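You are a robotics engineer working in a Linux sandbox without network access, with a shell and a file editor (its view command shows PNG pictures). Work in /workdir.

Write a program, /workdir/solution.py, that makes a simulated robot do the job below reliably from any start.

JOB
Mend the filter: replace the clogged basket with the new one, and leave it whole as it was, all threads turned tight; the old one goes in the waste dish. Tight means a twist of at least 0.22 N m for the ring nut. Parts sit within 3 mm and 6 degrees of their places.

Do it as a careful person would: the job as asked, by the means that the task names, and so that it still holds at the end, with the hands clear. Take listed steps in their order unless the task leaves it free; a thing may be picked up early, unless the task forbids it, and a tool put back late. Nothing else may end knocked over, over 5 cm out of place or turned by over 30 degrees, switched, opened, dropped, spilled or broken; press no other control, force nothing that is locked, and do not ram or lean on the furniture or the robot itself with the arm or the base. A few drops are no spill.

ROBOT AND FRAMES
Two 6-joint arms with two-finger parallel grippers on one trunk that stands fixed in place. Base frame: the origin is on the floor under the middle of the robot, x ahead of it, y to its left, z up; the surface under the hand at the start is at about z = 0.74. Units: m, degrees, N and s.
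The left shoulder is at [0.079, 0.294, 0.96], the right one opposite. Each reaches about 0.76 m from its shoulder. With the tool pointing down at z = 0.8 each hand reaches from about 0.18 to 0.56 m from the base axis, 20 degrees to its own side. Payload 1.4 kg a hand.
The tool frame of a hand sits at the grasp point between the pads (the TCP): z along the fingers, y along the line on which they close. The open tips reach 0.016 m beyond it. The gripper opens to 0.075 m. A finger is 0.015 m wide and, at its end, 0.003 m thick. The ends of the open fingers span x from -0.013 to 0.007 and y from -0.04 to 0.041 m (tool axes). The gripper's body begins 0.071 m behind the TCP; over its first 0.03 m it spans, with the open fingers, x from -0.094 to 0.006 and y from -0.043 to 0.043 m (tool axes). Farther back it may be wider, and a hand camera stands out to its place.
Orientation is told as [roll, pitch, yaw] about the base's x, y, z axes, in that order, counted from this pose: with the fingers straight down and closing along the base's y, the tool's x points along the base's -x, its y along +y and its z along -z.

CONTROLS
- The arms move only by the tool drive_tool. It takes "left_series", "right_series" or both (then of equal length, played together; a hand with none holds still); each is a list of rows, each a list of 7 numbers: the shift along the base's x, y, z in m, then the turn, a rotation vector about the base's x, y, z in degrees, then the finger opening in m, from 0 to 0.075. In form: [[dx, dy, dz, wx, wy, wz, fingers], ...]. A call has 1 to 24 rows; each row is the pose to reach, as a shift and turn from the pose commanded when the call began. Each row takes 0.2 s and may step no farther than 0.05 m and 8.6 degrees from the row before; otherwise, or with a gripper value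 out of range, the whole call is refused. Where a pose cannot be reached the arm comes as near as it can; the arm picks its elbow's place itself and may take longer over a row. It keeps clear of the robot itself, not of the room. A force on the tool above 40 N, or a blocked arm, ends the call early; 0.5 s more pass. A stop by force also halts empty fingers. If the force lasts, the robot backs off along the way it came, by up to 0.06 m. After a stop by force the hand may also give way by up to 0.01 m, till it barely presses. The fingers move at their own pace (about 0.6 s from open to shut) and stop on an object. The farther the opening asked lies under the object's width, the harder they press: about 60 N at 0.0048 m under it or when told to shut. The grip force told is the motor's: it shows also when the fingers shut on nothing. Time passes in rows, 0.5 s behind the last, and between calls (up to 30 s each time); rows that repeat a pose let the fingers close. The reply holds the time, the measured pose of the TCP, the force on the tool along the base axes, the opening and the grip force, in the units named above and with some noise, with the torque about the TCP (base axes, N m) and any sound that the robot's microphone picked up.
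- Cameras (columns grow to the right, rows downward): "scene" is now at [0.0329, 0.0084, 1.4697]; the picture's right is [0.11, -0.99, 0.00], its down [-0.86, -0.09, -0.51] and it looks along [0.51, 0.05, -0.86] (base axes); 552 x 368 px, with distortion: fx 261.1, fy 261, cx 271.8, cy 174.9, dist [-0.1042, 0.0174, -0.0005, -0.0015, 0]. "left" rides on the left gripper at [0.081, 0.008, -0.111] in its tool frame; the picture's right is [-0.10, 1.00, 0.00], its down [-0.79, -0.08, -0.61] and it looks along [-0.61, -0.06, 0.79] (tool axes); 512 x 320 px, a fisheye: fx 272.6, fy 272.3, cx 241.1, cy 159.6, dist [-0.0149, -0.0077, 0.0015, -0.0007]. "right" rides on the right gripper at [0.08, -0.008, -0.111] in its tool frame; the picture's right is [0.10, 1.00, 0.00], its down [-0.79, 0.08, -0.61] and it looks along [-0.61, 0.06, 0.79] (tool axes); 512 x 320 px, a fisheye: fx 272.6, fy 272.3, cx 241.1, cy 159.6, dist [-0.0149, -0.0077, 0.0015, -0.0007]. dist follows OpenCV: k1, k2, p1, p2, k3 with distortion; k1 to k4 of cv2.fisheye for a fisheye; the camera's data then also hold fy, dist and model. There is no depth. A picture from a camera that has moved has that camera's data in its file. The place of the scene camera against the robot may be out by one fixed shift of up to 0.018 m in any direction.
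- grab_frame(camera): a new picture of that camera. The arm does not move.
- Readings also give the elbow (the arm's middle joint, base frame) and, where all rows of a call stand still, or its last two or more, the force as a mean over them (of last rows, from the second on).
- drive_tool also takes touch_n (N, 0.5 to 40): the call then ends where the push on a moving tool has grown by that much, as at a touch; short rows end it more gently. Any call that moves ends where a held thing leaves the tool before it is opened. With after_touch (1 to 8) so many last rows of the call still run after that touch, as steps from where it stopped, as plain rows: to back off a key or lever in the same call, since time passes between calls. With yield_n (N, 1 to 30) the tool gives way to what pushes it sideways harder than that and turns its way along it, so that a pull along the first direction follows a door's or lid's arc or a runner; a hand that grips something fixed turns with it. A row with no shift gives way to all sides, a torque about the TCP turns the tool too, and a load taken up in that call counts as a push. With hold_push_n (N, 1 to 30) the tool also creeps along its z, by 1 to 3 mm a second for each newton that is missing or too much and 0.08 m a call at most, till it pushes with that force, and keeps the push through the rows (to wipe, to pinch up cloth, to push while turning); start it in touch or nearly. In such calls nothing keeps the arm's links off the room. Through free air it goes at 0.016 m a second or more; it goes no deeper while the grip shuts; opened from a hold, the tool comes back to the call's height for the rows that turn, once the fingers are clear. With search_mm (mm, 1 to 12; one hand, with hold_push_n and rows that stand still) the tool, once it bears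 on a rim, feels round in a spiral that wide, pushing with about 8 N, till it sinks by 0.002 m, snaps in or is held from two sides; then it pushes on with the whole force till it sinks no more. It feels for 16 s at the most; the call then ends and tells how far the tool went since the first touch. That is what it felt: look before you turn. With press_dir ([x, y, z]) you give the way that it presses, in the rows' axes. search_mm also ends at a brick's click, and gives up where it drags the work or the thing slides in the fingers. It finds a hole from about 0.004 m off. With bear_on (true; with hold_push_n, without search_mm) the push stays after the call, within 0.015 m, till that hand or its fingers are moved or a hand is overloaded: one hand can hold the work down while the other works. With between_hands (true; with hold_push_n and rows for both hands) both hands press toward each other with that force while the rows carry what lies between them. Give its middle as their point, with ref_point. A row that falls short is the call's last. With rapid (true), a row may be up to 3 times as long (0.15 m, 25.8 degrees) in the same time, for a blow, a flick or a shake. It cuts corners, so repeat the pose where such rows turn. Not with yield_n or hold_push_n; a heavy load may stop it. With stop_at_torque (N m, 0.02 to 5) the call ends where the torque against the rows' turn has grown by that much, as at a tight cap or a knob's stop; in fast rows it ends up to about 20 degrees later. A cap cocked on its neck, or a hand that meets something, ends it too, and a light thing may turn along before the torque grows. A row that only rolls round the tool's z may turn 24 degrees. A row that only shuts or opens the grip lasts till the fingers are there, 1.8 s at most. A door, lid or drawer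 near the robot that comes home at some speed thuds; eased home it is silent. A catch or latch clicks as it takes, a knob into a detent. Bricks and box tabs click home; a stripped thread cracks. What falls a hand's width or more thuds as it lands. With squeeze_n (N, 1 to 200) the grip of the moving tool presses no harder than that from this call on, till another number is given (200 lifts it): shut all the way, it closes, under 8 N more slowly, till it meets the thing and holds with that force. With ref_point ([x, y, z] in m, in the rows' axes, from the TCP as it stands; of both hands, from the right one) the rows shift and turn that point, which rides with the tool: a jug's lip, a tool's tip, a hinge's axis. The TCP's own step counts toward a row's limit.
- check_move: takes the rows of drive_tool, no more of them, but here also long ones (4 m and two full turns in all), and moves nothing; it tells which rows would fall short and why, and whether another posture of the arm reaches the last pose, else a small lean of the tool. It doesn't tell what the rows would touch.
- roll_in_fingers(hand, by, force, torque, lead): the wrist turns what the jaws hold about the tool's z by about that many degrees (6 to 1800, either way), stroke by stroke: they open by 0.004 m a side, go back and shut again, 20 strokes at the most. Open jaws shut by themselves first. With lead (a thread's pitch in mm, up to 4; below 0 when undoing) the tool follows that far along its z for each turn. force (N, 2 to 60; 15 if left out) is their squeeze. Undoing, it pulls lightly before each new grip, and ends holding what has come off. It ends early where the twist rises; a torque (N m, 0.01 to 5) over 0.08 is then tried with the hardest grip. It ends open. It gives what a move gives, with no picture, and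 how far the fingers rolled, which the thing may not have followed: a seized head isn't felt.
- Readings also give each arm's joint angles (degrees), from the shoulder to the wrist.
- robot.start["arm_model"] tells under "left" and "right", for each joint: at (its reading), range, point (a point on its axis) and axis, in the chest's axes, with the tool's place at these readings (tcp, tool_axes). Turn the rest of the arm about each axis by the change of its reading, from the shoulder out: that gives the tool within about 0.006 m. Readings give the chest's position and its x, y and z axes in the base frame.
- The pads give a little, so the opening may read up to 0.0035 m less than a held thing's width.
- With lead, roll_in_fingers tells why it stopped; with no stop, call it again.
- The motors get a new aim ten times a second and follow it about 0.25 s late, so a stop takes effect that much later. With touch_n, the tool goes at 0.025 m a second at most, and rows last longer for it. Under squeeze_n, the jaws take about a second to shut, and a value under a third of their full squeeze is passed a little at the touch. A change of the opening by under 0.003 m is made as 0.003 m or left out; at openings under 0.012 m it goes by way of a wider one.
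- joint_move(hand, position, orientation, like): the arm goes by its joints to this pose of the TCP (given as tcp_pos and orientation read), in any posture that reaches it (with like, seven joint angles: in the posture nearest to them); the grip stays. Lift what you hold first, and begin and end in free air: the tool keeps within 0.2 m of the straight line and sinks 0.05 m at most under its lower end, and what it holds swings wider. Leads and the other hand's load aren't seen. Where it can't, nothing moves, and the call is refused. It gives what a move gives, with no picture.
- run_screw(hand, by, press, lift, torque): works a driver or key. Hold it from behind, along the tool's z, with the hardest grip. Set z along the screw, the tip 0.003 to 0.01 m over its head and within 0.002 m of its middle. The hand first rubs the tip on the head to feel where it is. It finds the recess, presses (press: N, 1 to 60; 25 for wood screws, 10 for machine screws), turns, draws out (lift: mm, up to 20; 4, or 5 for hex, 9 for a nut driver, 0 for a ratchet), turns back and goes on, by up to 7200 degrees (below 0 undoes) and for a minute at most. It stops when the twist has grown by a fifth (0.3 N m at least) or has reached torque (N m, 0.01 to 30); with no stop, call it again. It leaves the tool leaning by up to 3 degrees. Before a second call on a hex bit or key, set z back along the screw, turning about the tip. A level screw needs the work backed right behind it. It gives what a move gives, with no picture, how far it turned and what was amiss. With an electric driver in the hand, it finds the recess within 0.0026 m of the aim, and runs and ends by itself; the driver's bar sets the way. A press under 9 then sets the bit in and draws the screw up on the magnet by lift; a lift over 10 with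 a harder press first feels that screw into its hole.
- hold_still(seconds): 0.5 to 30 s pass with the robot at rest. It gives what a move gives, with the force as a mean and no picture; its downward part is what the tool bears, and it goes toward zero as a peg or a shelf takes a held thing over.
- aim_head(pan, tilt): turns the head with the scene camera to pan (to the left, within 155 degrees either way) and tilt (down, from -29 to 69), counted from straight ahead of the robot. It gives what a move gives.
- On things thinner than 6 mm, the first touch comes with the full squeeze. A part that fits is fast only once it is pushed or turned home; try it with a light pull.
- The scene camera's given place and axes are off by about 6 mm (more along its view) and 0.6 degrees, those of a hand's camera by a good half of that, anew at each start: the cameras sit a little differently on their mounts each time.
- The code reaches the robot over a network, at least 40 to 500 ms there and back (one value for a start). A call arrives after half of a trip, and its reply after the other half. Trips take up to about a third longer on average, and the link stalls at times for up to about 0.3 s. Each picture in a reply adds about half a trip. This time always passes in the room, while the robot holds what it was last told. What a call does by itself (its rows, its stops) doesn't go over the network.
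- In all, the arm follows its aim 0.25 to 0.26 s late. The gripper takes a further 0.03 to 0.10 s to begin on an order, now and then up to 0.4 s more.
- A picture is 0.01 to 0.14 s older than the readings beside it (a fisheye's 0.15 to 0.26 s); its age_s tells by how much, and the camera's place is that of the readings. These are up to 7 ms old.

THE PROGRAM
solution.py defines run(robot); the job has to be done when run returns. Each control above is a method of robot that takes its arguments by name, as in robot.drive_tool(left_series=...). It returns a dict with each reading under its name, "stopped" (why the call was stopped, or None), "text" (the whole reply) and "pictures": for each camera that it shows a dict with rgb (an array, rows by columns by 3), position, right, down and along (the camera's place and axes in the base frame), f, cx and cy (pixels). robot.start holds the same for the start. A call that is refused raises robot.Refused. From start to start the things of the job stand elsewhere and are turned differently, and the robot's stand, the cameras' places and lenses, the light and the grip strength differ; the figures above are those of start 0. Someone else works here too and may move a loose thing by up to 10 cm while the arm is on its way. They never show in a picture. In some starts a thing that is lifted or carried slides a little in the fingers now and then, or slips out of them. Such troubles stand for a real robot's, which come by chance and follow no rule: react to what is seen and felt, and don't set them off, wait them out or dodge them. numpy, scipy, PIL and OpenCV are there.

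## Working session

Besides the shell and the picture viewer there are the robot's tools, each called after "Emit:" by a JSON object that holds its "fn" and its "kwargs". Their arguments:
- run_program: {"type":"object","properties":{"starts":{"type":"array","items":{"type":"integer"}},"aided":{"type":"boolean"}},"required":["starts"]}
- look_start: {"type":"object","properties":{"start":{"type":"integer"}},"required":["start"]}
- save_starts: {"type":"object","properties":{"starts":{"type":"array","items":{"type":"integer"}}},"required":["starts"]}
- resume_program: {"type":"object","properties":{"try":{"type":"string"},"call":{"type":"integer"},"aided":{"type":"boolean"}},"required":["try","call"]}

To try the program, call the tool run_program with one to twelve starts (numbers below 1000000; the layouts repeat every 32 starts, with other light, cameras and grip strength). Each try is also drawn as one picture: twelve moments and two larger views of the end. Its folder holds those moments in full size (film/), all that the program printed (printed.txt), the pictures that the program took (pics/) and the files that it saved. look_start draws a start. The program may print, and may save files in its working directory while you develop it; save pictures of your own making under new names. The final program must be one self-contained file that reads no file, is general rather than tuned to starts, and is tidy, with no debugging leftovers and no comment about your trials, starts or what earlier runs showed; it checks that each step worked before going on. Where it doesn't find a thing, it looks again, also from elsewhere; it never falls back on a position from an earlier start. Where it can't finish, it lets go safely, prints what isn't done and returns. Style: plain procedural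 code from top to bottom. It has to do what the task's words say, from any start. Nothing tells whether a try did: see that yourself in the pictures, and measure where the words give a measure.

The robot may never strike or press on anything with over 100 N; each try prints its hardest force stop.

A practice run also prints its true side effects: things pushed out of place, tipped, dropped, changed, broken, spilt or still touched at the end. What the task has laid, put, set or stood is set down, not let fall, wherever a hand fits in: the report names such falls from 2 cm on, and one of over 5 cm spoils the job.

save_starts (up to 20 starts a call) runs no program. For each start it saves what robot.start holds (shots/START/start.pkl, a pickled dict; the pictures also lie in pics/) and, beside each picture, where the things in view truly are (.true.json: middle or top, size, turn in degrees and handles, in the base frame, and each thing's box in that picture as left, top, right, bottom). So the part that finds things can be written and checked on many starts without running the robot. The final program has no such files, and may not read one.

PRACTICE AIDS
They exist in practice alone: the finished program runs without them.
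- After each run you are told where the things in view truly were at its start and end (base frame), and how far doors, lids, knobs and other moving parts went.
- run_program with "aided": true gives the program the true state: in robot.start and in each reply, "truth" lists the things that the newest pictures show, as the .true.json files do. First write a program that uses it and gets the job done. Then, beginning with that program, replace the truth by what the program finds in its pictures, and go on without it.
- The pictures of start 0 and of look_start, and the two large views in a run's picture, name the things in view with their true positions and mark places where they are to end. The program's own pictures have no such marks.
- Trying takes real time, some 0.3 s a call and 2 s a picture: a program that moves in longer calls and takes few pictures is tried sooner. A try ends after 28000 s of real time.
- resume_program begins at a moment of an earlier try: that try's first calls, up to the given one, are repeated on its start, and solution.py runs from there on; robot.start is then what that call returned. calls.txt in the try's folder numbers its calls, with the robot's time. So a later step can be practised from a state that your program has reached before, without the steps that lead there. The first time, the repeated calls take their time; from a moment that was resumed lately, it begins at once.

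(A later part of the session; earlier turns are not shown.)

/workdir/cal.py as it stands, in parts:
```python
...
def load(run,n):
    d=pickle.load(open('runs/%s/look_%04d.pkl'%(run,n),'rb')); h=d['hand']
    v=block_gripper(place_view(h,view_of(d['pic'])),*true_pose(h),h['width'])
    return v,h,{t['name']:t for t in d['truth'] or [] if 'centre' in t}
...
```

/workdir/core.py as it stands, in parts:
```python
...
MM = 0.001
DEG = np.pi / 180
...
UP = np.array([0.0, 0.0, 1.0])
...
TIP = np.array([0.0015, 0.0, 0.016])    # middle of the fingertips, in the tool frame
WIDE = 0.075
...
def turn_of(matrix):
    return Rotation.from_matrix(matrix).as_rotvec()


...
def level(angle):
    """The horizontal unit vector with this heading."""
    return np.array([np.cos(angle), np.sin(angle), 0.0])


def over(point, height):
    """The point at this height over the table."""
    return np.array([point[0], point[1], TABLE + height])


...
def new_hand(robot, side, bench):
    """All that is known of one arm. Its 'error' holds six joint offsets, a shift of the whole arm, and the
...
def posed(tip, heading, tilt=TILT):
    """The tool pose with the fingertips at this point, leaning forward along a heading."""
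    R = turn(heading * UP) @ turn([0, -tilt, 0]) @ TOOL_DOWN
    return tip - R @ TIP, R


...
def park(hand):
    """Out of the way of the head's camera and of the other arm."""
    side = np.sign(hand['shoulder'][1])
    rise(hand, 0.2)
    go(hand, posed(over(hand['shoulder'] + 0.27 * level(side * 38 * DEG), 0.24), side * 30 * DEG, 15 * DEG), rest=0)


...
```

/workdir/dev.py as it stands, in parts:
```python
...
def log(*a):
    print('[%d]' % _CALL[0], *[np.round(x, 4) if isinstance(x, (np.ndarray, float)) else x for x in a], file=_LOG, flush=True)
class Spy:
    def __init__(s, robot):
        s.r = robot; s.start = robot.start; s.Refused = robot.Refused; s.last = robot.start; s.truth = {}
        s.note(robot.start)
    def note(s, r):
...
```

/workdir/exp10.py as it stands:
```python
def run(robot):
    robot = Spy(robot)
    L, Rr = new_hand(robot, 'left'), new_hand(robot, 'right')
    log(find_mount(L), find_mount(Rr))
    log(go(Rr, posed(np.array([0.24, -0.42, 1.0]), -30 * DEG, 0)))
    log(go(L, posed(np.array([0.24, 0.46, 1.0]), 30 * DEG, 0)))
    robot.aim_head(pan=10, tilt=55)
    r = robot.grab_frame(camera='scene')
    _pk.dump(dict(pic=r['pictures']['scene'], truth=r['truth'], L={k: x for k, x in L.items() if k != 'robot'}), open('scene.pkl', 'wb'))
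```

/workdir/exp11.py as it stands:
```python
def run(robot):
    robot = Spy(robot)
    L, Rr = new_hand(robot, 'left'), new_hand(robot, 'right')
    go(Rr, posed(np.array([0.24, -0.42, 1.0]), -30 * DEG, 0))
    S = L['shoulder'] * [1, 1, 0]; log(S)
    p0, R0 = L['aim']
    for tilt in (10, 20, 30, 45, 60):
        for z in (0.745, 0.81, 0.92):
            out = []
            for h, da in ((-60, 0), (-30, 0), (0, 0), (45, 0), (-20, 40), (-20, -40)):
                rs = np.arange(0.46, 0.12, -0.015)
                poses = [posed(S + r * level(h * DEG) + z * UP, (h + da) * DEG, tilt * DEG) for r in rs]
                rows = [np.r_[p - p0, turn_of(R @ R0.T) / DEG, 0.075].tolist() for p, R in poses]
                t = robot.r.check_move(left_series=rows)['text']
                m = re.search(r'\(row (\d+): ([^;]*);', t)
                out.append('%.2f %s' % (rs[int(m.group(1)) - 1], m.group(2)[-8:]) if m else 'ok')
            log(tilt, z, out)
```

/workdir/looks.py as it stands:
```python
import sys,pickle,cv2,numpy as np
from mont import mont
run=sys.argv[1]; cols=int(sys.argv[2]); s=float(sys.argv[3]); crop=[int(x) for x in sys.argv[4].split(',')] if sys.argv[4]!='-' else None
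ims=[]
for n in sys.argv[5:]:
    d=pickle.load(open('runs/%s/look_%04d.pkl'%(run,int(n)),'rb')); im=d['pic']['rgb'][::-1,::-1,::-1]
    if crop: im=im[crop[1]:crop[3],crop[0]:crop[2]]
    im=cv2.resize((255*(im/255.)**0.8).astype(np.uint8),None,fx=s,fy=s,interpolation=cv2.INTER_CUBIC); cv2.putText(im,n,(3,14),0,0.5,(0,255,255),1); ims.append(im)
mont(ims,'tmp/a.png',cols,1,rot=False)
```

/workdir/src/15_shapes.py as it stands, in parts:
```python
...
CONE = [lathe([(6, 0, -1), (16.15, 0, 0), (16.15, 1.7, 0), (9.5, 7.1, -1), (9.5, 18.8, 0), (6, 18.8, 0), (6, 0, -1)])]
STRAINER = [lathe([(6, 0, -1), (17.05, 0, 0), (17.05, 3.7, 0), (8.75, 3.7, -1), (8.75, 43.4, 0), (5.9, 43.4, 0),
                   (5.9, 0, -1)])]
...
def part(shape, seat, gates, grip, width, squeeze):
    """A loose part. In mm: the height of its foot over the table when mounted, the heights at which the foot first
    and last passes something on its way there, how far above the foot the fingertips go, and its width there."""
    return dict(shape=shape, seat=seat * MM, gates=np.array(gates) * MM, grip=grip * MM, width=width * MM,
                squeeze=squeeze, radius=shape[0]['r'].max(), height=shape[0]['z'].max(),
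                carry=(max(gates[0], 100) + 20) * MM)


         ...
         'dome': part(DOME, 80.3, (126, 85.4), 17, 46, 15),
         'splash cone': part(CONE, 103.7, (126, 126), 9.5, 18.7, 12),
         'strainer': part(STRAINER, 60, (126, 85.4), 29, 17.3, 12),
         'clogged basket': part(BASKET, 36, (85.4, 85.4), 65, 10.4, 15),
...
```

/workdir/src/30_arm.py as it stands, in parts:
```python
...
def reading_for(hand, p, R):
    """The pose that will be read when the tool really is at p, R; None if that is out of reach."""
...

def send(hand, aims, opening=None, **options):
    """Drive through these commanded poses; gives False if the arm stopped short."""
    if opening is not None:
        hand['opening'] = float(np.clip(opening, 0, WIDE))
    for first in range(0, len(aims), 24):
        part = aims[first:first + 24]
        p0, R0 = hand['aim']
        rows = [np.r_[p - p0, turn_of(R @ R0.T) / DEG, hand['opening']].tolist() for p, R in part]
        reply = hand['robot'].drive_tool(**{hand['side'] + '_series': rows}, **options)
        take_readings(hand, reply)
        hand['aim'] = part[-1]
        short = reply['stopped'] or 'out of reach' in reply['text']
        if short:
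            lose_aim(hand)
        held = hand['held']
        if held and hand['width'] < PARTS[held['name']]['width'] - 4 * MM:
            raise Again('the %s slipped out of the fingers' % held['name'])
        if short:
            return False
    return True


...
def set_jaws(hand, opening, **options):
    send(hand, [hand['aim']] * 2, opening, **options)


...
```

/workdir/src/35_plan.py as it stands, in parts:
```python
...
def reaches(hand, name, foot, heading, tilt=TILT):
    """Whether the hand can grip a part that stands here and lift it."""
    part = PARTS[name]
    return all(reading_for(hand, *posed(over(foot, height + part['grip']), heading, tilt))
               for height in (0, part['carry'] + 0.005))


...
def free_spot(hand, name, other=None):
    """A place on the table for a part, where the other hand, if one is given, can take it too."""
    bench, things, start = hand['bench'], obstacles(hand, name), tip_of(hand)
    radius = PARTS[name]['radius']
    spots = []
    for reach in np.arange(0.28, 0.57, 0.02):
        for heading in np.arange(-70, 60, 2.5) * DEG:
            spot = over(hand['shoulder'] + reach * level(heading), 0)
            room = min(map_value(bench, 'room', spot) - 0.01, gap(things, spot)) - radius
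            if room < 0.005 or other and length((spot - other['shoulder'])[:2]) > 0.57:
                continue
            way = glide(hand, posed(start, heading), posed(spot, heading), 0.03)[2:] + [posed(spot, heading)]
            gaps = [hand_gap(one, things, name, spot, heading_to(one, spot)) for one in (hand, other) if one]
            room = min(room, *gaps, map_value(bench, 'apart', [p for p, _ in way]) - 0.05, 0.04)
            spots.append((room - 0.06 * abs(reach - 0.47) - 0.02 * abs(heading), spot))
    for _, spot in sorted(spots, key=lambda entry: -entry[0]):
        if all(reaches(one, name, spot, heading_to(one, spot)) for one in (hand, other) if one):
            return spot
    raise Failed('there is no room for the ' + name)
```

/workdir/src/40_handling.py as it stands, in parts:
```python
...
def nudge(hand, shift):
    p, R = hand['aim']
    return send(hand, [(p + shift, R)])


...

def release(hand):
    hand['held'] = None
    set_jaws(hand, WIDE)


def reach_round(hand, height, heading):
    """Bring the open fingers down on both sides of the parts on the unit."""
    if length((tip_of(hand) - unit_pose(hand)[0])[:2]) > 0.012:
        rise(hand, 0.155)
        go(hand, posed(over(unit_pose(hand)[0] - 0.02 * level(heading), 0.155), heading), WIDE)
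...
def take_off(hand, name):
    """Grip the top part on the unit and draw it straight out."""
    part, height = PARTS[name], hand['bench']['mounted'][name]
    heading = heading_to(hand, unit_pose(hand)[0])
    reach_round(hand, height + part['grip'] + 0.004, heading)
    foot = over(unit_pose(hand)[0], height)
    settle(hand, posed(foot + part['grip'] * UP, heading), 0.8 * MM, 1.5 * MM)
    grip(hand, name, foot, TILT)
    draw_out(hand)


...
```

```bash
cd /workdir && echo "## 12"; awk -F'[][]' '$2>=140' runs/017_start12/log.txt | cut -c1-170; echo "## 0"; awk -F'[][]' '$2<=26' runs/017_start0/log.txt | cut -c1-150; grep -E "TEXT|AGAIN" runs/017_start0/log.txt | head -4 | cut -c1-400
```

```text
## 12
[140]   fit 1 match 0.84 n 77 |z| 4.1 d [ 1.3 -0.4  3.1] [0.6 1.  0. ]
[140]   fit 1 match 0.92 n 79 |z| 1.3 d [ 0.9 -0.2  2.9] [1.8 3.2 0. ]
[140]   fit 6 match 0.81 n 270 |z| 1.2 d [0.4 0.3 0.5] [ 0.  -0.   0.1]
[143]   fit 1 match 0.90 n 79 |z| 0.3 d [ 0.2  0.1 -0. ] [-0.  -0.1 -0. ]
[143]   fit 1 match 0.90 n 79 |z| 0.3 d [ 0.4  0.2 -0.1] [ 0.1 -0.3 -0. ]
[145]     foot [1.7 1.4] z 0.9 lag [-2.1 -0.  -3. ] lean [-0.4 -0.4] F [0.  0.  0.9]
[146]     foot [2.2 2.8] z 0.6 lag [-2.6 -1.4 -5.1] lean [-0.5 -0.4] F [-2.  -0.   5.7]
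[147]     foot [2.2 1.3] z 0.7 lag [-2.6  0.1 -7.7] lean [-0.5 -0.4] F [-2.8 -0.3  4. ]
[148] == put_aside ['strainer']
[151]   fit 6 match 0.80 n 262 |z| 0.9 d [-0.6  0.1 -0.3] [ 0.1  0.1 -0.1]
[153]   fit 6 match 0.77 n 340 |z| 1.3 d [-0.7 -1.1  0.1] [-0.1 -0.1  0. ]
[163]   fit 1 match 0.88 n 104 |z| 2.4 d [ 0.6  0.1 -1.2] [1.  0.6 0. ]
[163]   fit 1 match 0.92 n 105 |z| 1.5 d [ 1.  -0.1 -1.7] [1.5 1.4 0. ]
[163]   fit 6 match 0.83 n 211 |z| 1.6 d [1.3 1.  0.3] [ 0.1 -0.1  0.1]
[165] STOP stopped in row 8 (left hand): the held thing left the tool; the commanded pose is now the measured one
[165] TEXT stopped in row 8 (left hand): the held thing left the tool; the commanded pose is now the measured one
[165] AGAIN the strainer slipped out of the fingers
[166]    truth strainer [546. 501. 753.] 67.0 101
[170]   search 1 12 0.1s None
[170]   search 1 81 0.9s None
[172]   search 1 12 0.2s None
[172]   search 1 81 1.0s None
[174]   search 1 12 0.2s None
[174]   search 1 81 1.0s None
[176]   search 1 12 0.2s None
[176]   search 1 81 0.9s None
[176] FAILED the strainer is not to be found
## 0
[3] == get_ready []
[6]   search 8 2 0.5s match 0.74 n 126 [414.3858 130.9994 740.6718] 132.3421
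[6]   search 1 1 0.1s match 0.89 n 30 [ 432.8754 -140.2389  740.1209] 111.9714
[8]   fit 8 match 0.79 n 258 |z| 1.0 d [-7.1  2.6  1. ] [-1.8  0.5  3.4]
[10]   fit 8 match 0.80 n 313 |z| 0.8 d [ 0.1 -2.8  0.5] [-0.4 -0.1  0.1]
[12]   fit 8 match 0.82 n 297 |z| 1.0 d [ 1.6  1.7 -0.4] [ 0.2 -0.2  0.2]
[15]   search 1 13 0.2s match 0.80 n 90 [471.3301 313.2604 743.547 ] 0.0002
[15] == put_aside ['ring nut']
[17]   fit 6 match 0.80 n 77 |z| 1.1 d [-0.9 -1.2  0.3] [-0.   0.  -0.1]
[19]   fit 6 match 0.84 n 101 |z| 1.1 d [-0.9  0.5  0.7] [ 0.1  0.  -0.1]
[21]   fit 6 match 0.78 n 150 |z| 0.9 d [-1.  -0.2 -0.3] [-0.  -0.   0.1]
[21]   fit 1 match 0.87 n 143 |z| 1.9 d [ 0.1 -0.6 -0.7] [-1.1 -0.1  0. ]
[21] NUT 64.3037 unit [408.4652 134.4469] 133.6928
[21]    truth ring nut [409. 139. 816.] -46.0 0
[21]    truth unit [409. 139. 783.] -46.0 0
[24] turn t 36.1 tip [408.6 134.4 807.7] [  0.4 -30.6  13.7] aim-read [-0.8  0.6 -0.7] [-0.1  0.6  0.7] F [ 1.3 -0.9  0.5] T [ 0.33  0.12 -0.07] w 0.0
[26]   fit 6 match 0.75 n 164 |z| 1.8 d [0.5 1.9 0.1] [ 0.1 -0.  -0.1]
[26]   fit 1 match 0.86 n 141 |z| 1.9 d [ 0.4 -0.5  0.6] [-1.1  0.   0. ]
[26] NUT 64.8567 unit [408.8642 135.7932] 133.4933
[26]    truth ring nut [409. 139. 817.] 32.0 0
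[26]    truth unit [409. 139. 783.] -46.0 0
[253] TEXT left hand out of reach, approached as far as the arm can: row 8 (row 8: the arm would meet the robot's body; short by 0.005 m and 0.0 degrees)
[254] TEXT left hand out of reach, approached as far as the arm can: row 1 (row 1: the arm would meet the robot's body; short by 0.01 m and 0.0 degrees)
[254] AGAIN the left hand did not get to [0.302 0.366 0.786]
[257] TEXT left hand out of reach, approached as far as the arm can: row 8 (row 8: the arm would meet the robot's body; short by 0.005 m and 0.0 degrees)
```

```bash
cd /workdir && grep -E "truth unit" runs/017_start0/log.txt | awk '{k=$4$5$6$7; if(k!=p) print; p=k}'; awk -F'[][]' '$2>=26 && $2<=60' runs/017_start0/log.txt | cut -c1-170 | head -50; python3 looks.py 017_start12 2 1.5 - 166 170 172 174
```

```text
[21]    truth unit [409. 139. 783.] -46.0 0
[26]   fit 6 match 0.75 n 164 |z| 1.8 d [0.5 1.9 0.1] [ 0.1 -0.  -0.1]
[26]   fit 1 match 0.86 n 141 |z| 1.9 d [ 0.4 -0.5  0.6] [-1.1  0.   0. ]
[26] NUT 64.8567 unit [408.8642 135.7932] 133.4933
[26]    truth ring nut [409. 139. 817.] 32.0 0
[26]    truth unit [409. 139. 783.] -46.0 0
[28] turn t 45.2 tip [408.5 135.5 808.5] [  0.1 -29.6  13.3] aim-read [ 0.7 -0.3  0.3] [-0.2 -0.1  1.3] F [-0.7  0.1 -0.2] T [0.4  0.16 0.  ] w 0.0611 16.3
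[30]   fit 6 match 0.78 n 159 |z| 1.3 d [ 0.7 -0.7  0.3] [-0.1 -0.1 -0.3]
[30]   fit 1 match 0.85 n 151 |z| 1.8 d [ 0.3 -0.5  0.3] [-1. -0.  0.]
[30] NUT 65.1474 unit [409.0433 135.5954] 133.3192
[30]    truth ring nut [409. 139. 817.] 112.0 0
[30]    truth unit [409. 139. 783.] -46.0 0
[32] turn t 54.4 tip [408.7 135.  809.7] [ -0.2 -30.   14.1] aim-read [ 0.5  1.3 -0.8] [0.3 0.3 0.8] F [-1.2  0.   0.1] T [ 0.22  0.1  -0.03] w 0.0614 17.8
[34]   fit 6 match 0.79 n 161 |z| 0.9 d [ 0.3  0.8 -0.1] [0.  0.  0.2]
[34]   fit 1 match 0.88 n 151 |z| 1.9 d [ 0.4 -0.6  0.4] [-1.  0.  0.]
[34] NUT 65.5916 unit [409.3044 136.1191] 133.5413
[34]    truth ring nut [409. 139. 818.] -169.0 0
[34]    truth unit [409. 139. 783.] -46.0 0
[36] turn t 63.5 tip [407.8 135.2 810. ] [ -0.3 -29.1  13.4] aim-read [ 2.6  0.7 -0.9] [ 0.2 -0.5  1.3] F [-0.3 -1.2 -1.3] T [ 0.36  0.24 -0.05] w 0.0608 16.2
[38]   fit 6 match 0.76 n 158 |z| 0.8 d [-0.4  0.2 -0.2] [-0.   0.1 -0. ]
[38]   fit 1 match 0.88 n 147 |z| 1.8 d [ 0.4 -0.6  0.5] [-0.8 -0.   0. ]
[38] NUT 66.1216 unit [409.314  136.2576] 133.544
[38]    truth ring nut [409. 139. 818.] -90.0 0
[38]    truth unit [409. 139. 783.] -46.0 0
[39] turn t 71.8 tip [408.9 135.5 809.9] [ -0.6 -30.   13.7] aim-read [ 1.1  0.6 -0.3] [0.3 0.3 1.3] F [ 1.4 -0.7 -0.5] T [ 0.38  0.16 -0.06] w 0.0614 17.4
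[41]   fit 6 match 0.77 n 164 |z| 0.2 d [0.  0.1 0. ] [ 0. -0.  0.]
[41]   fit 1 match 0.86 n 151 |z| 1.7 d [ 0.4 -0.6  0.3] [-0.8  0.   0. ]
[41] NUT 66.4148 unit [409.2852 136.2751] 133.5719
[41]    truth ring nut [409. 139. 819.] -12.0 0
[41]    truth unit [409. 139. 783.] -46.0 0
[42] turn t 80.0 tip [408.9 135.9 809.5] [  0.1 -30.   13.3] aim-read [1.8 0.5 0. ] [-0.1 -0.1  1.4] F [ 0.3 -1.  -0.4] T [ 0.44  0.17 -0.08] w 0.0608 16.7
[44]   fit 6 match 0.77 n 162 |z| 0.7 d [-0.  -0.   0.2] [ 0.  -0.  -0.2]
[44]   fit 1 match 0.86 n 151 |z| 1.8 d [ 0.4 -0.5  0.4] [-0.9 -0.1  0. ]
[44] NUT 66.7659 unit [408.9785 136.2381] 133.3669
[44]    truth ring nut [409. 139. 819.] 67.0 0
[44]    truth unit [409. 139. 783.] -46.0 0
[46] turn t 89.1 tip [407.7 135.8 809.3] [ -0.2 -29.8  13.4] aim-read [1.7 0.7 0.9] [-0.1 -0.2  1.2] F [-1.8  1.1 -0.3] T [ 0.31 -0.04 -0.11] w 0.0614 17.8
[48]   fit 6 match 0.79 n 155 |z| 1.0 d [ 0.3 -0.9 -0.2] [-0.   0.   0.1]
[48]   fit 1 match 0.88 n 150 |z| 1.7 d [ 0.4 -0.6  0.5] [-0.6 -0.1  0. ]
[48] NUT 67.2408 unit [409.3862 135.4284] 133.5243
[48]    truth ring nut [409. 139. 820.] 145.0 0
[48]    truth unit [409. 139. 783.] -46.0 0
[49] turn t 97.4 tip [408.5 135.8 811.3] [  0.  -29.9  13.6] aim-read [ 1.3  0.4 -0.7] [0.  0.  1.2] F [-0.2 -0.9  0.9] T [ 0.44  0.21 -0.09] w 0.0608 16.8
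[51]   fit 6 match 0.75 n 163 |z| 1.1 d [-0.1  1.1  0. ] [0.  0.  0.1]
[51]   fit 1 match 0.89 n 150 |z| 2.0 d [ 0.4 -0.7  0.4] [-0.8 -0.1  0. ]
[51] NUT 67.6564 unit [409.2696 136.4291] 133.5767
[51]    truth ring nut [409. 139. 820.] -136.0 0
[51]    truth unit [409. 139. 783.] -46.0 0
[52] turn t 105.6 tip [408.3 135.4 810.3] [ -0.  -29.5  13.5] aim-read [1.2 0.4 0.2] [ 0.1 -0.2  1. ] F [-2.8  0.1 -0.1] T [ 0.32 -0.02 -0.07] w 0.0614 17.0
[54]   fit 6 match 0.77 n 162 |z| 0.6 d [-0.7  0.  -0.1] [ 0.   0.  -0.1]
[54]   fit 1 match 0.87 n 151 |z| 1.7 d [ 0.4 -0.6  0.4] [-0.7 -0.   0. ]
```

View /workdir/tmp/a.png

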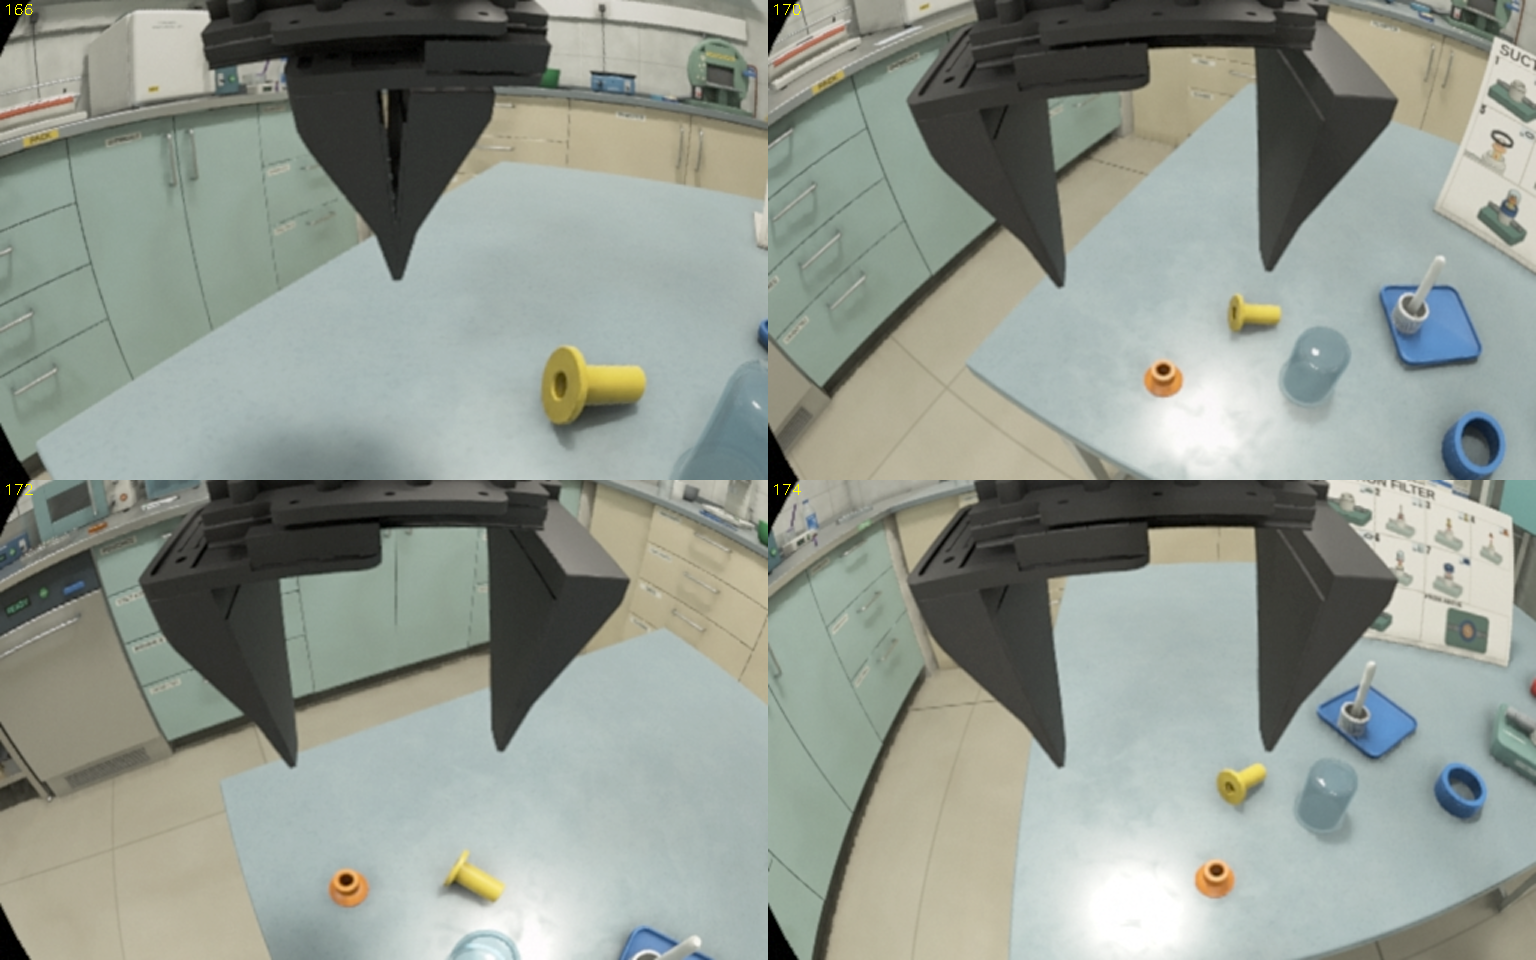

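```bash
cd /workdir && awk -F'[][]' '$2>=246' runs/017_start0/log.txt | grep -v "  foot" | cut -c1-200; awk '/^\[25[0-9]\]|^\[27[0-9]\]/{print} /left_tcp_pos|left_wrist_force/{if(n) print "   "$0} /^\[250\]/{n=1} /^\[258\]/{n=0} /^\[270\]/{n=1}' runs/017_start0/text.txt | paste - - - | cut -c1-150 | head -30
```

```text
[250]   fit 6 match 0.77 n 254 |z| 2.6 d [-0.8 -1.5 -0.1] [-0.   0.  -0.1]
[250]   fit 1 match 0.86 n 74 |z| 0.6 d [ 0.1 -0.2 -0.7] [0.  0.2 0. ]
[250] SEATED strainer 60.0 59.3238 60.0
[250]    truth strainer [410. 139. 822.] -47.0 0
[250]    truth unit [409. 139. 783.] -46.0 0
[250] == put_back ['splash cone']
[253] TEXT left hand out of reach, approached as far as the arm can: row 8 (row 8: the arm would meet the robot's body; short by 0.005 m and 0.0 degrees)
[254] TEXT left hand out of reach, approached as far as the arm can: row 1 (row 1: the arm would meet the robot's body; short by 0.01 m and 0.0 degrees)
[254] AGAIN the left hand did not get to [0.302 0.366 0.786]
[254] == put_back ['splash cone']
[257] TEXT left hand out of reach, approached as far as the arm can: row 8 (row 8: the arm would meet the robot's body; short by 0.005 m and 0.0 degrees)
[258] TEXT left hand out of reach, approached as far as the arm can: row 1 (row 1: the arm would meet the robot's body; short by 0.01 m and 0.0 degrees)
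[258] AGAIN the left hand did not get to [0.302 0.366 0.786]
[258] == put_back ['splash cone']
[261] TEXT left hand out of reach, approached as far as the arm can: row 8 (row 8: the arm would meet the robot's body; short by 0.006 m and 0.0 degrees)
[262] TEXT left hand out of reach, approached as far as the arm can: row 1 (row 1: the arm would meet the robot's body; short by 0.01 m and 0.0 degrees)
[262] AGAIN the left hand did not get to [0.302 0.366 0.786]
[262] == put_back ['splash cone']
[265] TEXT left hand out of reach, approached as far as the arm can: row 8 (row 8: the arm would meet the robot's body; short by 0.009 m and 0.0 degrees)
[266] TEXT left hand out of reach, approached as far as the arm can: row 1 (row 1: the arm would meet the robot's body; short by 0.01 m and 0.0 degrees)
[266] AGAIN the left hand did not get to [0.302 0.366 0.786]
[266] == put_back ['splash cone']
[269] TEXT left hand out of reach, approached as far as the arm can: row 8 (row 8: the arm would meet the robot's body; short by 0.007 m and 0.0 degrees)
[270] TEXT left hand out of reach, approached as far as the arm can: row 1 (row 1: the arm would meet the robot's body; short by 0.01 m and 0.0 degrees)
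[270] AGAIN the left hand did not get to [0.302 0.366 0.786]
[270] FAILED the left hand did not get to [0.302 0.366 0.786]
[251] drive_tool {} [6] 	[252] drive_tool {} [8] 	[253] drive_tool {} [10] 
[254] drive_tool {} [3] 	[255] drive_tool {} [8] 	[256] drive_tool {} [1] 
[257] drive_tool {} [10] 	[258] drive_tool {} [3] 	[259] drive_tool {} [8] 
[270] drive_tool {} [3] 	   left_tcp_pos: [0.3008, 0.366, 0.8101]	   left_wrist_force: [0.3, -0.5, 0.5]
[271] drive_tool {} [2] 	   left_tcp_pos: [0.3007, 0.366, 0.81]	   left_wrist_force: [-0.5, 0.0, 0.9]
[272] drive_tool {} [11] 	   left_tcp_pos: [0.3012, 0.3673, 0.9527]	   left_wrist_force: [-0.8, -1.6, -1.0]
[273] drive_tool {} [6] 	   left_tcp_pos: [0.2729, 0.4689, 0.9939]	   left_wrist_force: [-1.2, -2.3, -2.3]
[274] drive_tool {} [2] 	   left_tcp_pos: [0.2729, 0.469, 0.994]	   left_wrist_force: [-0.9, -1.5, -0.1]
[275] drive_tool {} [1] 	   left_tcp_pos: [0.2729, 0.469, 0.994]	   left_wrist_force: [-0.4, -0.2, -0.6]
```

View /workdir/runs/017_start0/film.png

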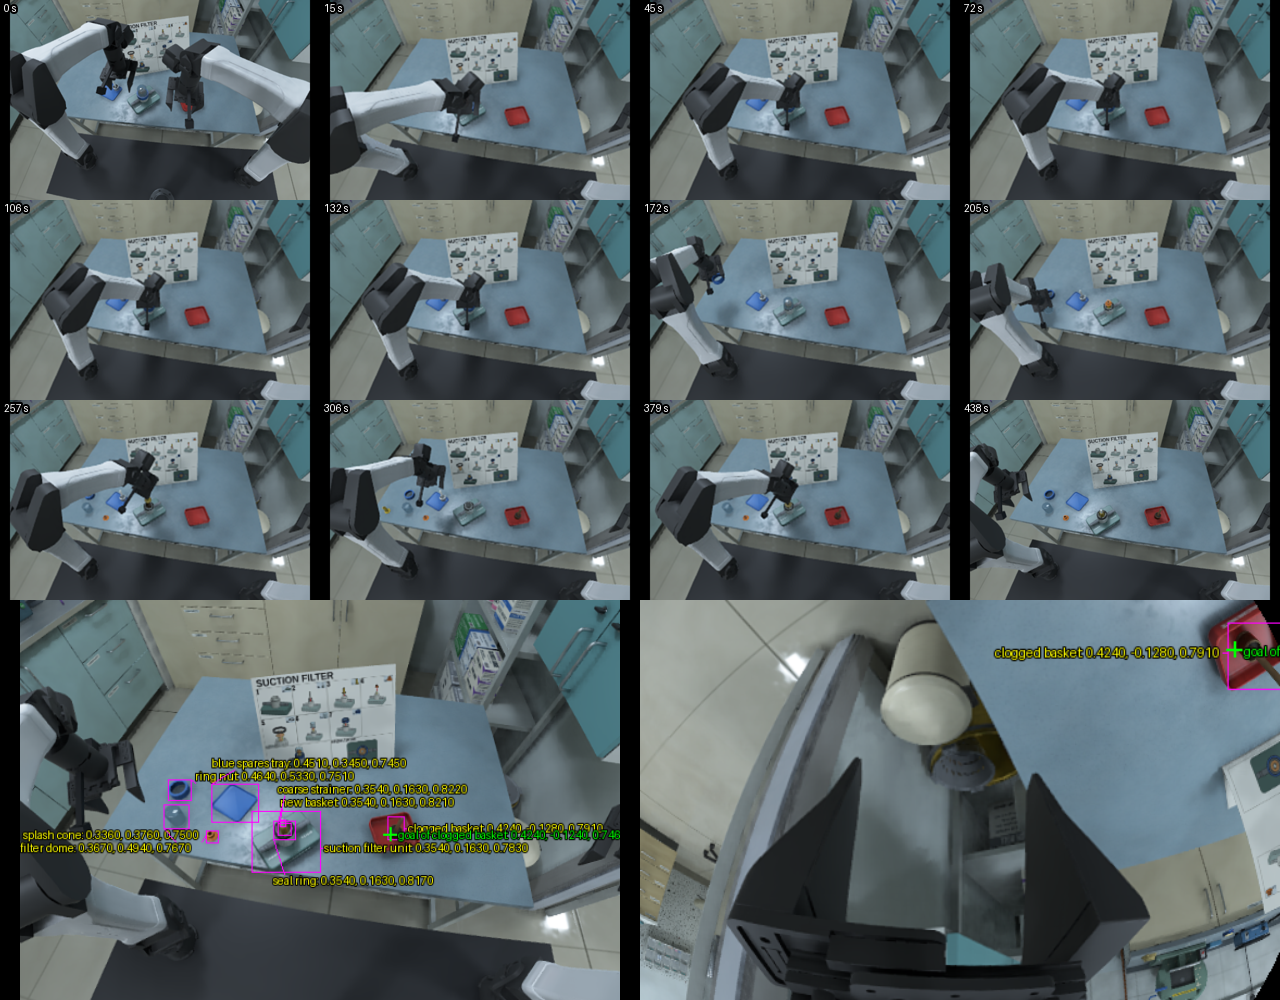

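```bash
cd /workdir && awk '/^\[24[89]\]|^\[25[0-6]\]/{n=1; printf "\n%s", $0} /^\[257\]/{n=0} n&&/^time|left_tcp_pos|left_wrist_force|left_width|left_elbow|sound|heard/{printf " %s", $0}' runs/017_start0/text.txt | sed 's/left_//g'; ls runs/017_start0/film; grep -il "thud\|sound" runs/017_start*/text.txt
```

```text
[248] drive_tool {} [1]  time: 392.1 tcp_pos: [0.4029, 0.14, 0.8418] wrist_force: [-1.4, -0.4, 4.1] width: 0.0164 elbow: [0.139, 0.2648, 1.215]
[249] drive_tool {} [2]  time: 398.4 tcp_pos: [0.403, 0.1389, 0.8414] wrist_force: [-2.5, 2.2, 3.0] width: 0.0301 elbow: [0.139, 0.2648, 1.215]
[251] drive_tool {} [6]  time: 400.9 tcp_pos: [0.405, 0.1397, 0.9126] wrist_force: [-0.2, -1.1, 0.1] width: 0.075 elbow: [0.1089, 0.2781, 1.222]
[252] drive_tool {} [8]  time: 403.2 tcp_pos: [0.3033, 0.3653, 0.9138] wrist_force: [2.6, 1.0, -0.1] width: 0.075 elbow: [-0.012, 0.2781, 1.206]
[253] drive_tool {} [10]  time: 405.4 tcp_pos: [0.3016, 0.368, 0.8091] wrist_force: [-0.2, 0.4, 0.7] width: 0.075 elbow: [0.0561, 0.2989, 1.2231]
[254] drive_tool {} [3]  time: 406.2 tcp_pos: [0.3015, 0.368, 0.8091] wrist_force: [-1.0, 0.9, 0.3] width: 0.075 elbow: [0.0561, 0.2989, 1.2231]
[255] drive_tool {} [8]  time: 408.4 tcp_pos: [0.3011, 0.3674, 0.9061] wrist_force: [0.3, 0.4, -1.7] width: 0.075 elbow: [-0.0101, 0.278, 1.2069]
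[256] drive_tool {} [1]  time: 409.2 tcp_pos: [0.3013, 0.3662, 0.9064] wrist_force: [0.0, 1.0, 0.9] width: 0.075 elbow: [-0.0098, 0.279, 1.2069]00_0s.png
01_15s.png
02_45s.png
03_72s.png
04_106s.png
05_132s.png
06_172s.png
07_205s.png
08_257s.png
09_306s.png
10_379s.png
11_438s.png
```

```bash
cd /workdir && cat > t14.py <<'E'
import sys,glob,pickle,numpy as np
from core import *
for run in sorted(glob.glob('runs/%s_start*'%sys.argv[1])):
    print('##',run); prev=None; seq=[]
    for f in sorted(glob.glob(run+'/look_*.pkl')):
        h=pickle.load(open(f,'rb'))['hand']; n=int(f[-8:-4])
        held=h['held']
        if held:
            M=posed(np.zeros(3),0,held['tilt'])[1]
            tipv=held['R'].T@(TIP-held['p']); lean=(M@held['R'][:,2])[:2]/DEG
            if prev!=held['name']: seq.append('\n %-14s'%held['name'])
            seq.append('%d:(%.1f %.1f|%.0f)'%(n,tipv[2]*1e3,(M@(held['p']-TIP))[0]*1e3,lean[0]))
        prev=held and held['name']
    print(' '.join(seq))
E
python3 t14.py 017 | cut -c1-170
```

```text
## runs/017_start0

 ring nut       84:(4.2 -1.2|-0) 87:(4.5 -0.0|-1) 
 dome           103:(16.9 0.6|-0) 106:(16.4 0.1|-0) 
 splash cone    121:(8.9 -0.0|-0) 124:(7.8 0.0|-0) 
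 strainer       140:(29.1 0.0|0) 143:(28.2 1.2|1) 
 clogged basket 159:(64.7 -0.2|-0) 161:(63.9 1.6|-1) 164:(63.9 1.6|-1) 
 new basket     179:(65.1 0.9|-0) 181:(65.9 -1.0|0) 
 strainer       218:(28.2 0.1|0) 220:(27.0 0.6|0) 232:(27.1 0.6|1)
## runs/017_start12

 ring nut       91:(3.6 0.9|-1) 94:(3.8 0.2|-0) 
 dome           116:(15.9 -0.2|-0) 119:(17.6 -0.5|-0) 
 splash cone    140:(9.7 0.0|0) 143:(6.7 0.9|4) 
 strainer       163:(28.2 0.9|-0) 166:(29.9 1.8|2)
## runs/017_start24

 ring nut       85:(3.8 0.1|-1) 88:(3.9 1.0|-0) 
 dome           106:(17.3 -0.7|0) 109:(15.9 -0.2|0) 
 splash cone    124:(9.5 0.1|-0) 127:(10.6 -0.6|0) 
 strainer       145:(28.9 -0.7|0) 148:(28.2 2.2|2) 
 clogged basket 166:(65.1 -0.2|0) 169:(61.9 1.2|-2) 
 clogged basket 191:(66.1 0.4|-0) 194:(66.1 0.4|-0) 
 new basket     214:(65.6 -0.1|-0) 216:(66.4 -2.2|0) 
 strainer       249:(29.0 0.4|-0) 251:(30.1 -2.0|2) 262:(30.1 -1.9|2) 
 splash cone    293:(10.5 0.3|-0) 295:(11.6 -0.8|0) 
 dome           329:(16.4 -0.1|0) 331:(15.1 -0.7|3) 342:(15.1 -0.8|2) 
 ring nut       369:(3.7 -0.7|0) 371:(4.2 -0.3|-0) 382:(4.3 -0.0|-0)
## runs/017_start3

 ring nut       83:(3.8 0.8|-1) 86:(4.1 1.6|-1) 
 dome           102:(17.6 -0.7|-0) 105:(17.8 -3.2|-0) 
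 splash cone    120:(10.1 -0.0|-0) 123:(9.8 -1.0|0) 
 strainer       147:(30.3 -0.5|0) 150:(29.2 -0.1|1) 
 clogged basket 171:(64.9 -0.1|-0) 174:(65.5 -0.3|-0) 
 clogged basket 199:(66.2 0.3|-0) 202:(66.2 0.3|-0) 
 new basket     228:(63.8 0.5|-0) 230:(61.9 2.0|-1) 
 strainer       262:(30.0 -0.3|0) 264:(31.6 -0.2|0) 274:(31.8 -0.2|1) 
 splash cone    308:(8.9 -0.3|-0) 310:(10.4 -0.9|1) 
 dome           339:(17.7 0.0|-0) 341:(18.6 -1.2|-0) 352:(18.5 -1.4|-0) 
 ring nut       380:(3.5 0.6|-0) 382:(3.6 0.8|-0) 394:(3.6 0.9|-0)
## runs/017_start5

 ring nut       79:(3.2 0.9|-1) 82:(3.6 1.3|-0) 
 dome           101:(16.6 0.7|-0) 104:(17.0 -0.7|-0) 
 splash cone    129:(10.0 0.3|-0) 132:(11.2 -0.9|0) 
 strainer       149:(30.5 -0.3|-0) 152:(28.6 0.2|1) 
 clogged basket 172:(64.3 -0.1|0) 174:(63.1 0.6|-0) 177:(63.1 0.6|-0) 
 new basket     196:(64.8 -0.1|0) 198:(62.4 1.0|-0) 
 strainer       230:(29.8 -0.7|0) 232:(28.9 -0.5|0) 244:(28.9 -0.6|1) 
 splash cone    276:(9.4 -0.4|-0) 278:(10.1 -1.7|0) 
 dome           306:(18.3 -0.0|0) 308:(19.6 -3.5|1) 319:(19.5 -3.7|1) 
 ring nut       346:(4.0 -0.4|0) 348:(4.6 -0.4|-0) 358:(4.6 -0.4|-0)
## runs/017_start9

 ring nut       89:(3.8 -0.5|-1) 92:(3.8 -0.2|0) 
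 dome           111:(17.7 -0.8|0) 114:(16.0 -1.8|0) 
 splash cone    134:(8.8 -0.3|0) 137:(8.7 -2.6|3) 
 strainer       154:(27.8 0.7|-0) 157:(27.7 -0.7|1) 
 clogged basket 177:(64.9 0.2|-0) 179:(65.6 1.8|-1) 182:(65.6 1.8|-1) 
 clogged basket 207:(66.3 1.1|-0) 210:(66.3 1.1|-0) 
 new basket     231:(64.3 -0.1|0) 233:(63.8 1.9|-1) 
 strainer       266:(29.3 -0.1|-0) 268:(29.7 -2.8|2) 277:(29.8 -2.7|2) 
 splash cone    306:(9.7 0.0|0) 308:(10.3 -4.8|3) 
 dome           336:(18.3 0.0|0) 338:(18.3 -3.4|3) 348:(18.3 -3.5|2) 
 ring nut       377:(3.5 -0.1|0) 379:(3.3 0.8|0) 390:(3.3 0.9|0)
```

```bash
cd /workdir && grep -l check_move exp*.py; grep -n -B2 -A6 check_move exp11.py exp10.py exp9.py 2>/dev/null | head -40; grep -h -A6 "check_move" runs/01[012]_start[04]/text.txt | cut -c1-420 | head -30
```

```text
exp11.py
exp5.py
exp11.py-12-                poses = [posed(S + r * level(h * DEG) + z * UP, (h + da) * DEG, tilt * DEG) for r in rs]
exp11.py-13-                rows = [np.r_[p - p0, turn_of(R @ R0.T) / DEG, 0.075].tolist() for p, R in poses]
exp11.py:14:                t = robot.r.check_move(left_series=rows)['text']
exp11.py-15-                m = re.search(r'\(row (\d+): ([^;]*);', t)
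exp11.py-16-                out.append('%.2f %s' % (rs[int(m.group(1)) - 1], m.group(2)[-8:]) if m else 'ok')
exp11.py-17-            log(tilt, z, out)
```

```bash
cd /workdir && python3 - <<'E'
s=open('src/15_shapes.py').read()
s=s.replace("part(CONE, 103.7, (126, 126), 9.5, 18.7, 12)","part(CONE, 103.7, (126, 126), 10.5, 18.7, 12)").replace("part(STRAINER, 60, (126, 85.4), 29, 17.3, 12)","part(STRAINER, 60, (126, 85.4), 34, 17.3, 12)")
open('src/15_shapes.py','w').write(s)
E
cat > exp14.py <<'E'
def run(robot):
    robot = Spy(robot); L = new_hand(robot, 'left', {}); Rr = new_hand(robot, 'right', {})
    park(Rr)
    S = L['shoulder'] * [1, 1, 0]
    p0, R0 = L['aim']
    def ask(poses):
        rows = [np.r_[p - p0, turn_of(R @ R0.T) / DEG, 0.075].tolist() for p, R in poses]
        t0 = _tm.time(); r = robot.r.check_move(left_series=rows)
        log({k: v for k, v in r.items() if k != 'text' and not k.startswith(('left', 'right', 'chest'))}, round(_tm.time() - t0, 2)); log(r['text'])
    ask([posed(S + 0.4 * level(0) + 0.75 * UP, 0)])
    ask([posed(S + 0.22 * level(0) + 0.75 * UP, 0)])
    ask([posed(S + 0.4 * level(0) + 0.75 * UP, 0), posed(S + 0.22 * level(0) + 0.75 * UP, 0), posed(S + 0.4 * level(0) + 0.75 * UP, 0)])
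    ask([posed(S + 0.4 * level(0) + 0.75 * UP, 90 * DEG, 45 * DEG), posed(S + 0.4 * level(0) + 0.78 * UP, 90 * DEG, -50 * DEG)])
    ask([posed(S + 0.4 * level(0) + 0.75 * UP, 170 * DEG, 0)])
    ask([posed(S + 0.75 * level(0) + 0.75 * UP, 0)])
E
./mk exp14.py
```

```text
(no output)
```

Emit:
{"fn": "run_program", "kwargs": {"starts": [0], "aided": true}}

```text
start 0: the program ran to its end; ended at 5 s after 7 calls; force stops 0; side effects: none; picture: runs/018_start0/film.png
truly, at the start (base frame, m): suction filter unit middle [0.409, 0.139, 0.783], turned -46.0 degrees; new basket middle [0.471, 0.313, 0.791], turned -157.0 degrees; coarse strainer middle [0.409, 0.139, 0.822], turned -46.0 degrees; splash cone middle [0.409, 0.139, 0.853], turned -46.0 degrees; filter dome middle [0.409, 0.139, 0.848], turned -46.0 degrees; ring nut middle [0.409, 0.139, 0.816], turned -46.0 degrees; clogged basket middle [0.409, 0.139, 0.821], turned -46.0 degrees; waste dish top [0.424, -0.124, 0.746], turned -69.0 degrees; waste dish middle [0.424, -0.124, 0.753], turned -69.0 degrees; blue spares tray middle [0.451, 0.345, 0.745], turned -112.0 degrees; suction filter leaflet middle [0.718, 0.105, 0.873], turned -71.0 degrees
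truly, at the end (base frame, m): suction filter unit middle [0.409, 0.139, 0.783], turned -46.0 degrees; new basket middle [0.471, 0.313, 0.791], turned -157.0 degrees; coarse strainer middle [0.409, 0.139, 0.822], turned -46.0 degrees; splash cone middle [0.409, 0.139, 0.853], turned -46.0 degrees; filter dome middle [0.409, 0.139, 0.848], turned -46.0 degrees; ring nut middle [0.409, 0.139, 0.816], turned -46.0 degrees; clogged basket middle [0.409, 0.139, 0.821], turned -46.0 degrees; waste dish top [0.424, -0.124, 0.746], turned -69.0 degrees; blue spares tray middle [0.451, 0.345, 0.745], turned -112.0 degrees; waste dish middle [0.424, -0.124, 0.753], turned -69.0 degrees; suction filter leaflet middle [0.718, 0.105, 0.873], turned -71.0 degrees
```

```bash
cd /workdir && cat runs/018_start0/log.txt | cut -c1-500; cat runs/018_start0/calls.txt
```

```text
[1] {'stopped': None, 'every row is in reach': '', 'truth': [{'name': 'suction filter unit', 'centre': [0.409, 0.139, 0.783], 'size': [0.16, 0.11, 0.086], 'yaw': -46.0, 'tilt': 0, 'foot_top_z': [0.74, 0.826]}, {'name': 'new basket', 'centre': [0.471, 0.313, 0.791], 'size': [0.035, 0.035, 0.09], 'yaw': -157.0, 'tilt': 0, 'foot_top_z': [0.746, 0.836]}, {'name': 'coarse strainer', 'centre': [0.409, 0.139, 0.822], 'size': [0.035, 0.035, 0.044], 'yaw': -46.0, 'tilt': 0, 'foot_top_z': [0.8, 0.844]}, {
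[1] every row is in reach
[1] {'stopped': None, 'truth': [{'name': 'suction filter unit', 'centre': [0.409, 0.139, 0.783], 'size': [0.16, 0.11, 0.086], 'yaw': -46.0, 'tilt': 0, 'foot_top_z': [0.74, 0.826]}, {'name': 'new basket', 'centre': [0.471, 0.313, 0.791], 'size': [0.035, 0.035, 0.09], 'yaw': -157.0, 'tilt': 0, 'foot_top_z': [0.746, 0.836]}, {'name': 'coarse strainer', 'centre': [0.409, 0.139, 0.822], 'size': [0.035, 0.035, 0.044], 'yaw': -46.0, 'tilt': 0, 'foot_top_z': [0.8, 0.844]}, {'name': 'splash cone', 'centr
[1] left hand would fall short: row 1 (row 1: the arm would meet the robot's body; short by 0.044 m and 5.0 degrees; no clear posture reaches the last pose from here; it does with the tool turned by [0.0, 30.0, 0.0] degrees about the base axes)
[1] {'stopped': None, 'truth': [{'name': 'suction filter unit', 'centre': [0.409, 0.139, 0.783], 'size': [0.16, 0.11, 0.086], 'yaw': -46.0, 'tilt': 0, 'foot_top_z': [0.74, 0.826]}, {'name': 'new basket', 'centre': [0.471, 0.313, 0.791], 'size': [0.035, 0.035, 0.09], 'yaw': -157.0, 'tilt': 0, 'foot_top_z': [0.746, 0.836]}, {'name': 'coarse strainer', 'centre': [0.409, 0.139, 0.822], 'size': [0.035, 0.035, 0.044], 'yaw': -46.0, 'tilt': 0, 'foot_top_z': [0.8, 0.844]}, {'name': 'splash cone', 'centr
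[1] left hand would fall short: row 2 (row 2: the arm would meet the robot's body; short by 0.041 m and 0.0 degrees; another posture of the arm reaches the last pose)
[1] {'stopped': None, 'every row is in reach': '', 'truth': [{'name': 'suction filter unit', 'centre': [0.409, 0.139, 0.783], 'size': [0.16, 0.11, 0.086], 'yaw': -46.0, 'tilt': 0, 'foot_top_z': [0.74, 0.826]}, {'name': 'new basket', 'centre': [0.471, 0.313, 0.791], 'size': [0.035, 0.035, 0.09], 'yaw': -157.0, 'tilt': 0, 'foot_top_z': [0.746, 0.836]}, {'name': 'coarse strainer', 'centre': [0.409, 0.139, 0.822], 'size': [0.035, 0.035, 0.044], 'yaw': -46.0, 'tilt': 0, 'foot_top_z': [0.8, 0.844]}, {
[1] every row is in reach
[1] {'stopped': None, 'truth': [{'name': 'suction filter unit', 'centre': [0.409, 0.139, 0.783], 'size': [0.16, 0.11, 0.086], 'yaw': -46.0, 'tilt': 0, 'foot_top_z': [0.74, 0.826]}, {'name': 'new basket', 'centre': [0.471, 0.313, 0.791], 'size': [0.035, 0.035, 0.09], 'yaw': -157.0, 'tilt': 0, 'foot_top_z': [0.746, 0.836]}, {'name': 'coarse strainer', 'centre': [0.409, 0.139, 0.822], 'size': [0.035, 0.035, 0.044], 'yaw': -46.0, 'tilt': 0, 'foot_top_z': [0.8, 0.844]}, {'name': 'splash cone', 'centr
[1] left hand would fall short: row 1 (row 1: joint 6 at its end (1 is at the shoulder); short by 0.075 m and 51.0 degrees; no clear posture reaches the last pose from here)
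[1] {'stopped': None, 'truth': [{'name': 'suction filter unit', 'centre': [0.409, 0.139, 0.783], 'size': [0.16, 0.11, 0.086], 'yaw': -46.0, 'tilt': 0, 'foot_top_z': [0.74, 0.826]}, {'name': 'new basket', 'centre': [0.471, 0.313, 0.791], 'size': [0.035, 0.035, 0.09], 'yaw': -157.0, 'tilt': 0, 'foot_top_z': [0.746, 0.836]}, {'name': 'coarse strainer', 'centre': [0.409, 0.139, 0.822], 'size': [0.035, 0.035, 0.044], 'yaw': -46.0, 'tilt': 0, 'foot_top_z': [0.8, 0.844]}, {'name': 'splash cone', 'centr
[1] left hand would fall short: row 1 (row 1: the arm can't take that pose from this posture; short by 0.221 m and 13.0 degrees; no clear posture reaches the last pose from here)
1 4.6 s drive_tool
2 4.7 s check_move
3 4.7 s check_move
4 4.8 s check_move
5 4.9 s check_move
6 5.0 s check_move
7 5.1 s check_move
```

```bash
cd /workdir && python3 - <<'E'
s=open('src/30_arm.py').read()
s=s.replace('''def send(hand, aims, opening=None, **options):''','''def rows_for(hand, aims):
    p0, R0 = hand['aim']
    return {hand['side'] + '_series': [np.r_[p - p0, turn_of(R @ R0.T) / DEG, hand['opening']].tolist() for p, R in aims]}


def can_take(hand, poses):
    """Whether the arm can take these true poses one after the other."""
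    readings = [reading_for(hand, *pose) for pose in poses]
    return all(readings) and 'fall short' not in hand['robot'].check_move(**rows_for(hand, readings))['text']


def send(hand, aims, opening=None, **options):''')
s=s.replace('''        p0, R0 = hand['aim']
        rows = [np.r_[p - p0, turn_of(R @ R0.T) / DEG, hand['opening']].tolist() for p, R in part]
        reply = hand['robot'].drive_tool(**{hand['side'] + '_series': rows}, **options)
''','''        reply = hand['robot'].drive_tool(**rows_for(hand, part), **options)
''')
open('src/30_arm.py','w').write(s)
s=open('src/35_plan.py').read()
s=s.replace('''    return all(reading_for(hand, *posed(over(foot, height + part['grip']), heading, tilt))
               for height in (0, part['carry'] + 0.005))''','''    tips = [over(foot, part['carry'] + part['grip'] + 0.005), foot - 0.035 * level(heading) + part['height'] * UP,
            foot - 0.012 * level(heading) + (part['grip'] - 0.01) * UP]
    return can_take(hand, [posed(tip, heading, tilt) for tip in tips])''')
s=s.replace("for reach in np.arange(0.28, 0.57, 0.02):","for reach in np.arange(0.3, 0.57, 0.02):")
open('src/35_plan.py','w').write(s)
s=open('src/40_handling.py').read()
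s=s.replace('''def release(hand):
    hand['held'] = None
    set_jaws(hand, WIDE)
''','''def release(hand):
    """Open the fingers; if something is in their way, first draw them out of it."""
    hand['held'] = None
    set_jaws(hand, WIDE)
    if hand['width'] < WIDE - 8 * MM:
        set_jaws(hand, hand['width'] - 4 * MM)
        nudge(hand, 0.02 * UP)
        set_jaws(hand, WIDE)
''').replace("0.8 * MM, 1.5 * MM)","0.8 * MM, 1.1 * MM)")
open('src/40_handling.py','w').write(s)
s=open('dev.py').read()
s=s.replace("            else:\n                s.last = r","            elif name == 'check_move':\n                if 'every' not in r['text']: log('  check', r['text'][:110])\n            else:\n                s.last = r")
open('dev.py','w').write(s)
E
./mk
```

```text
(no output)
```

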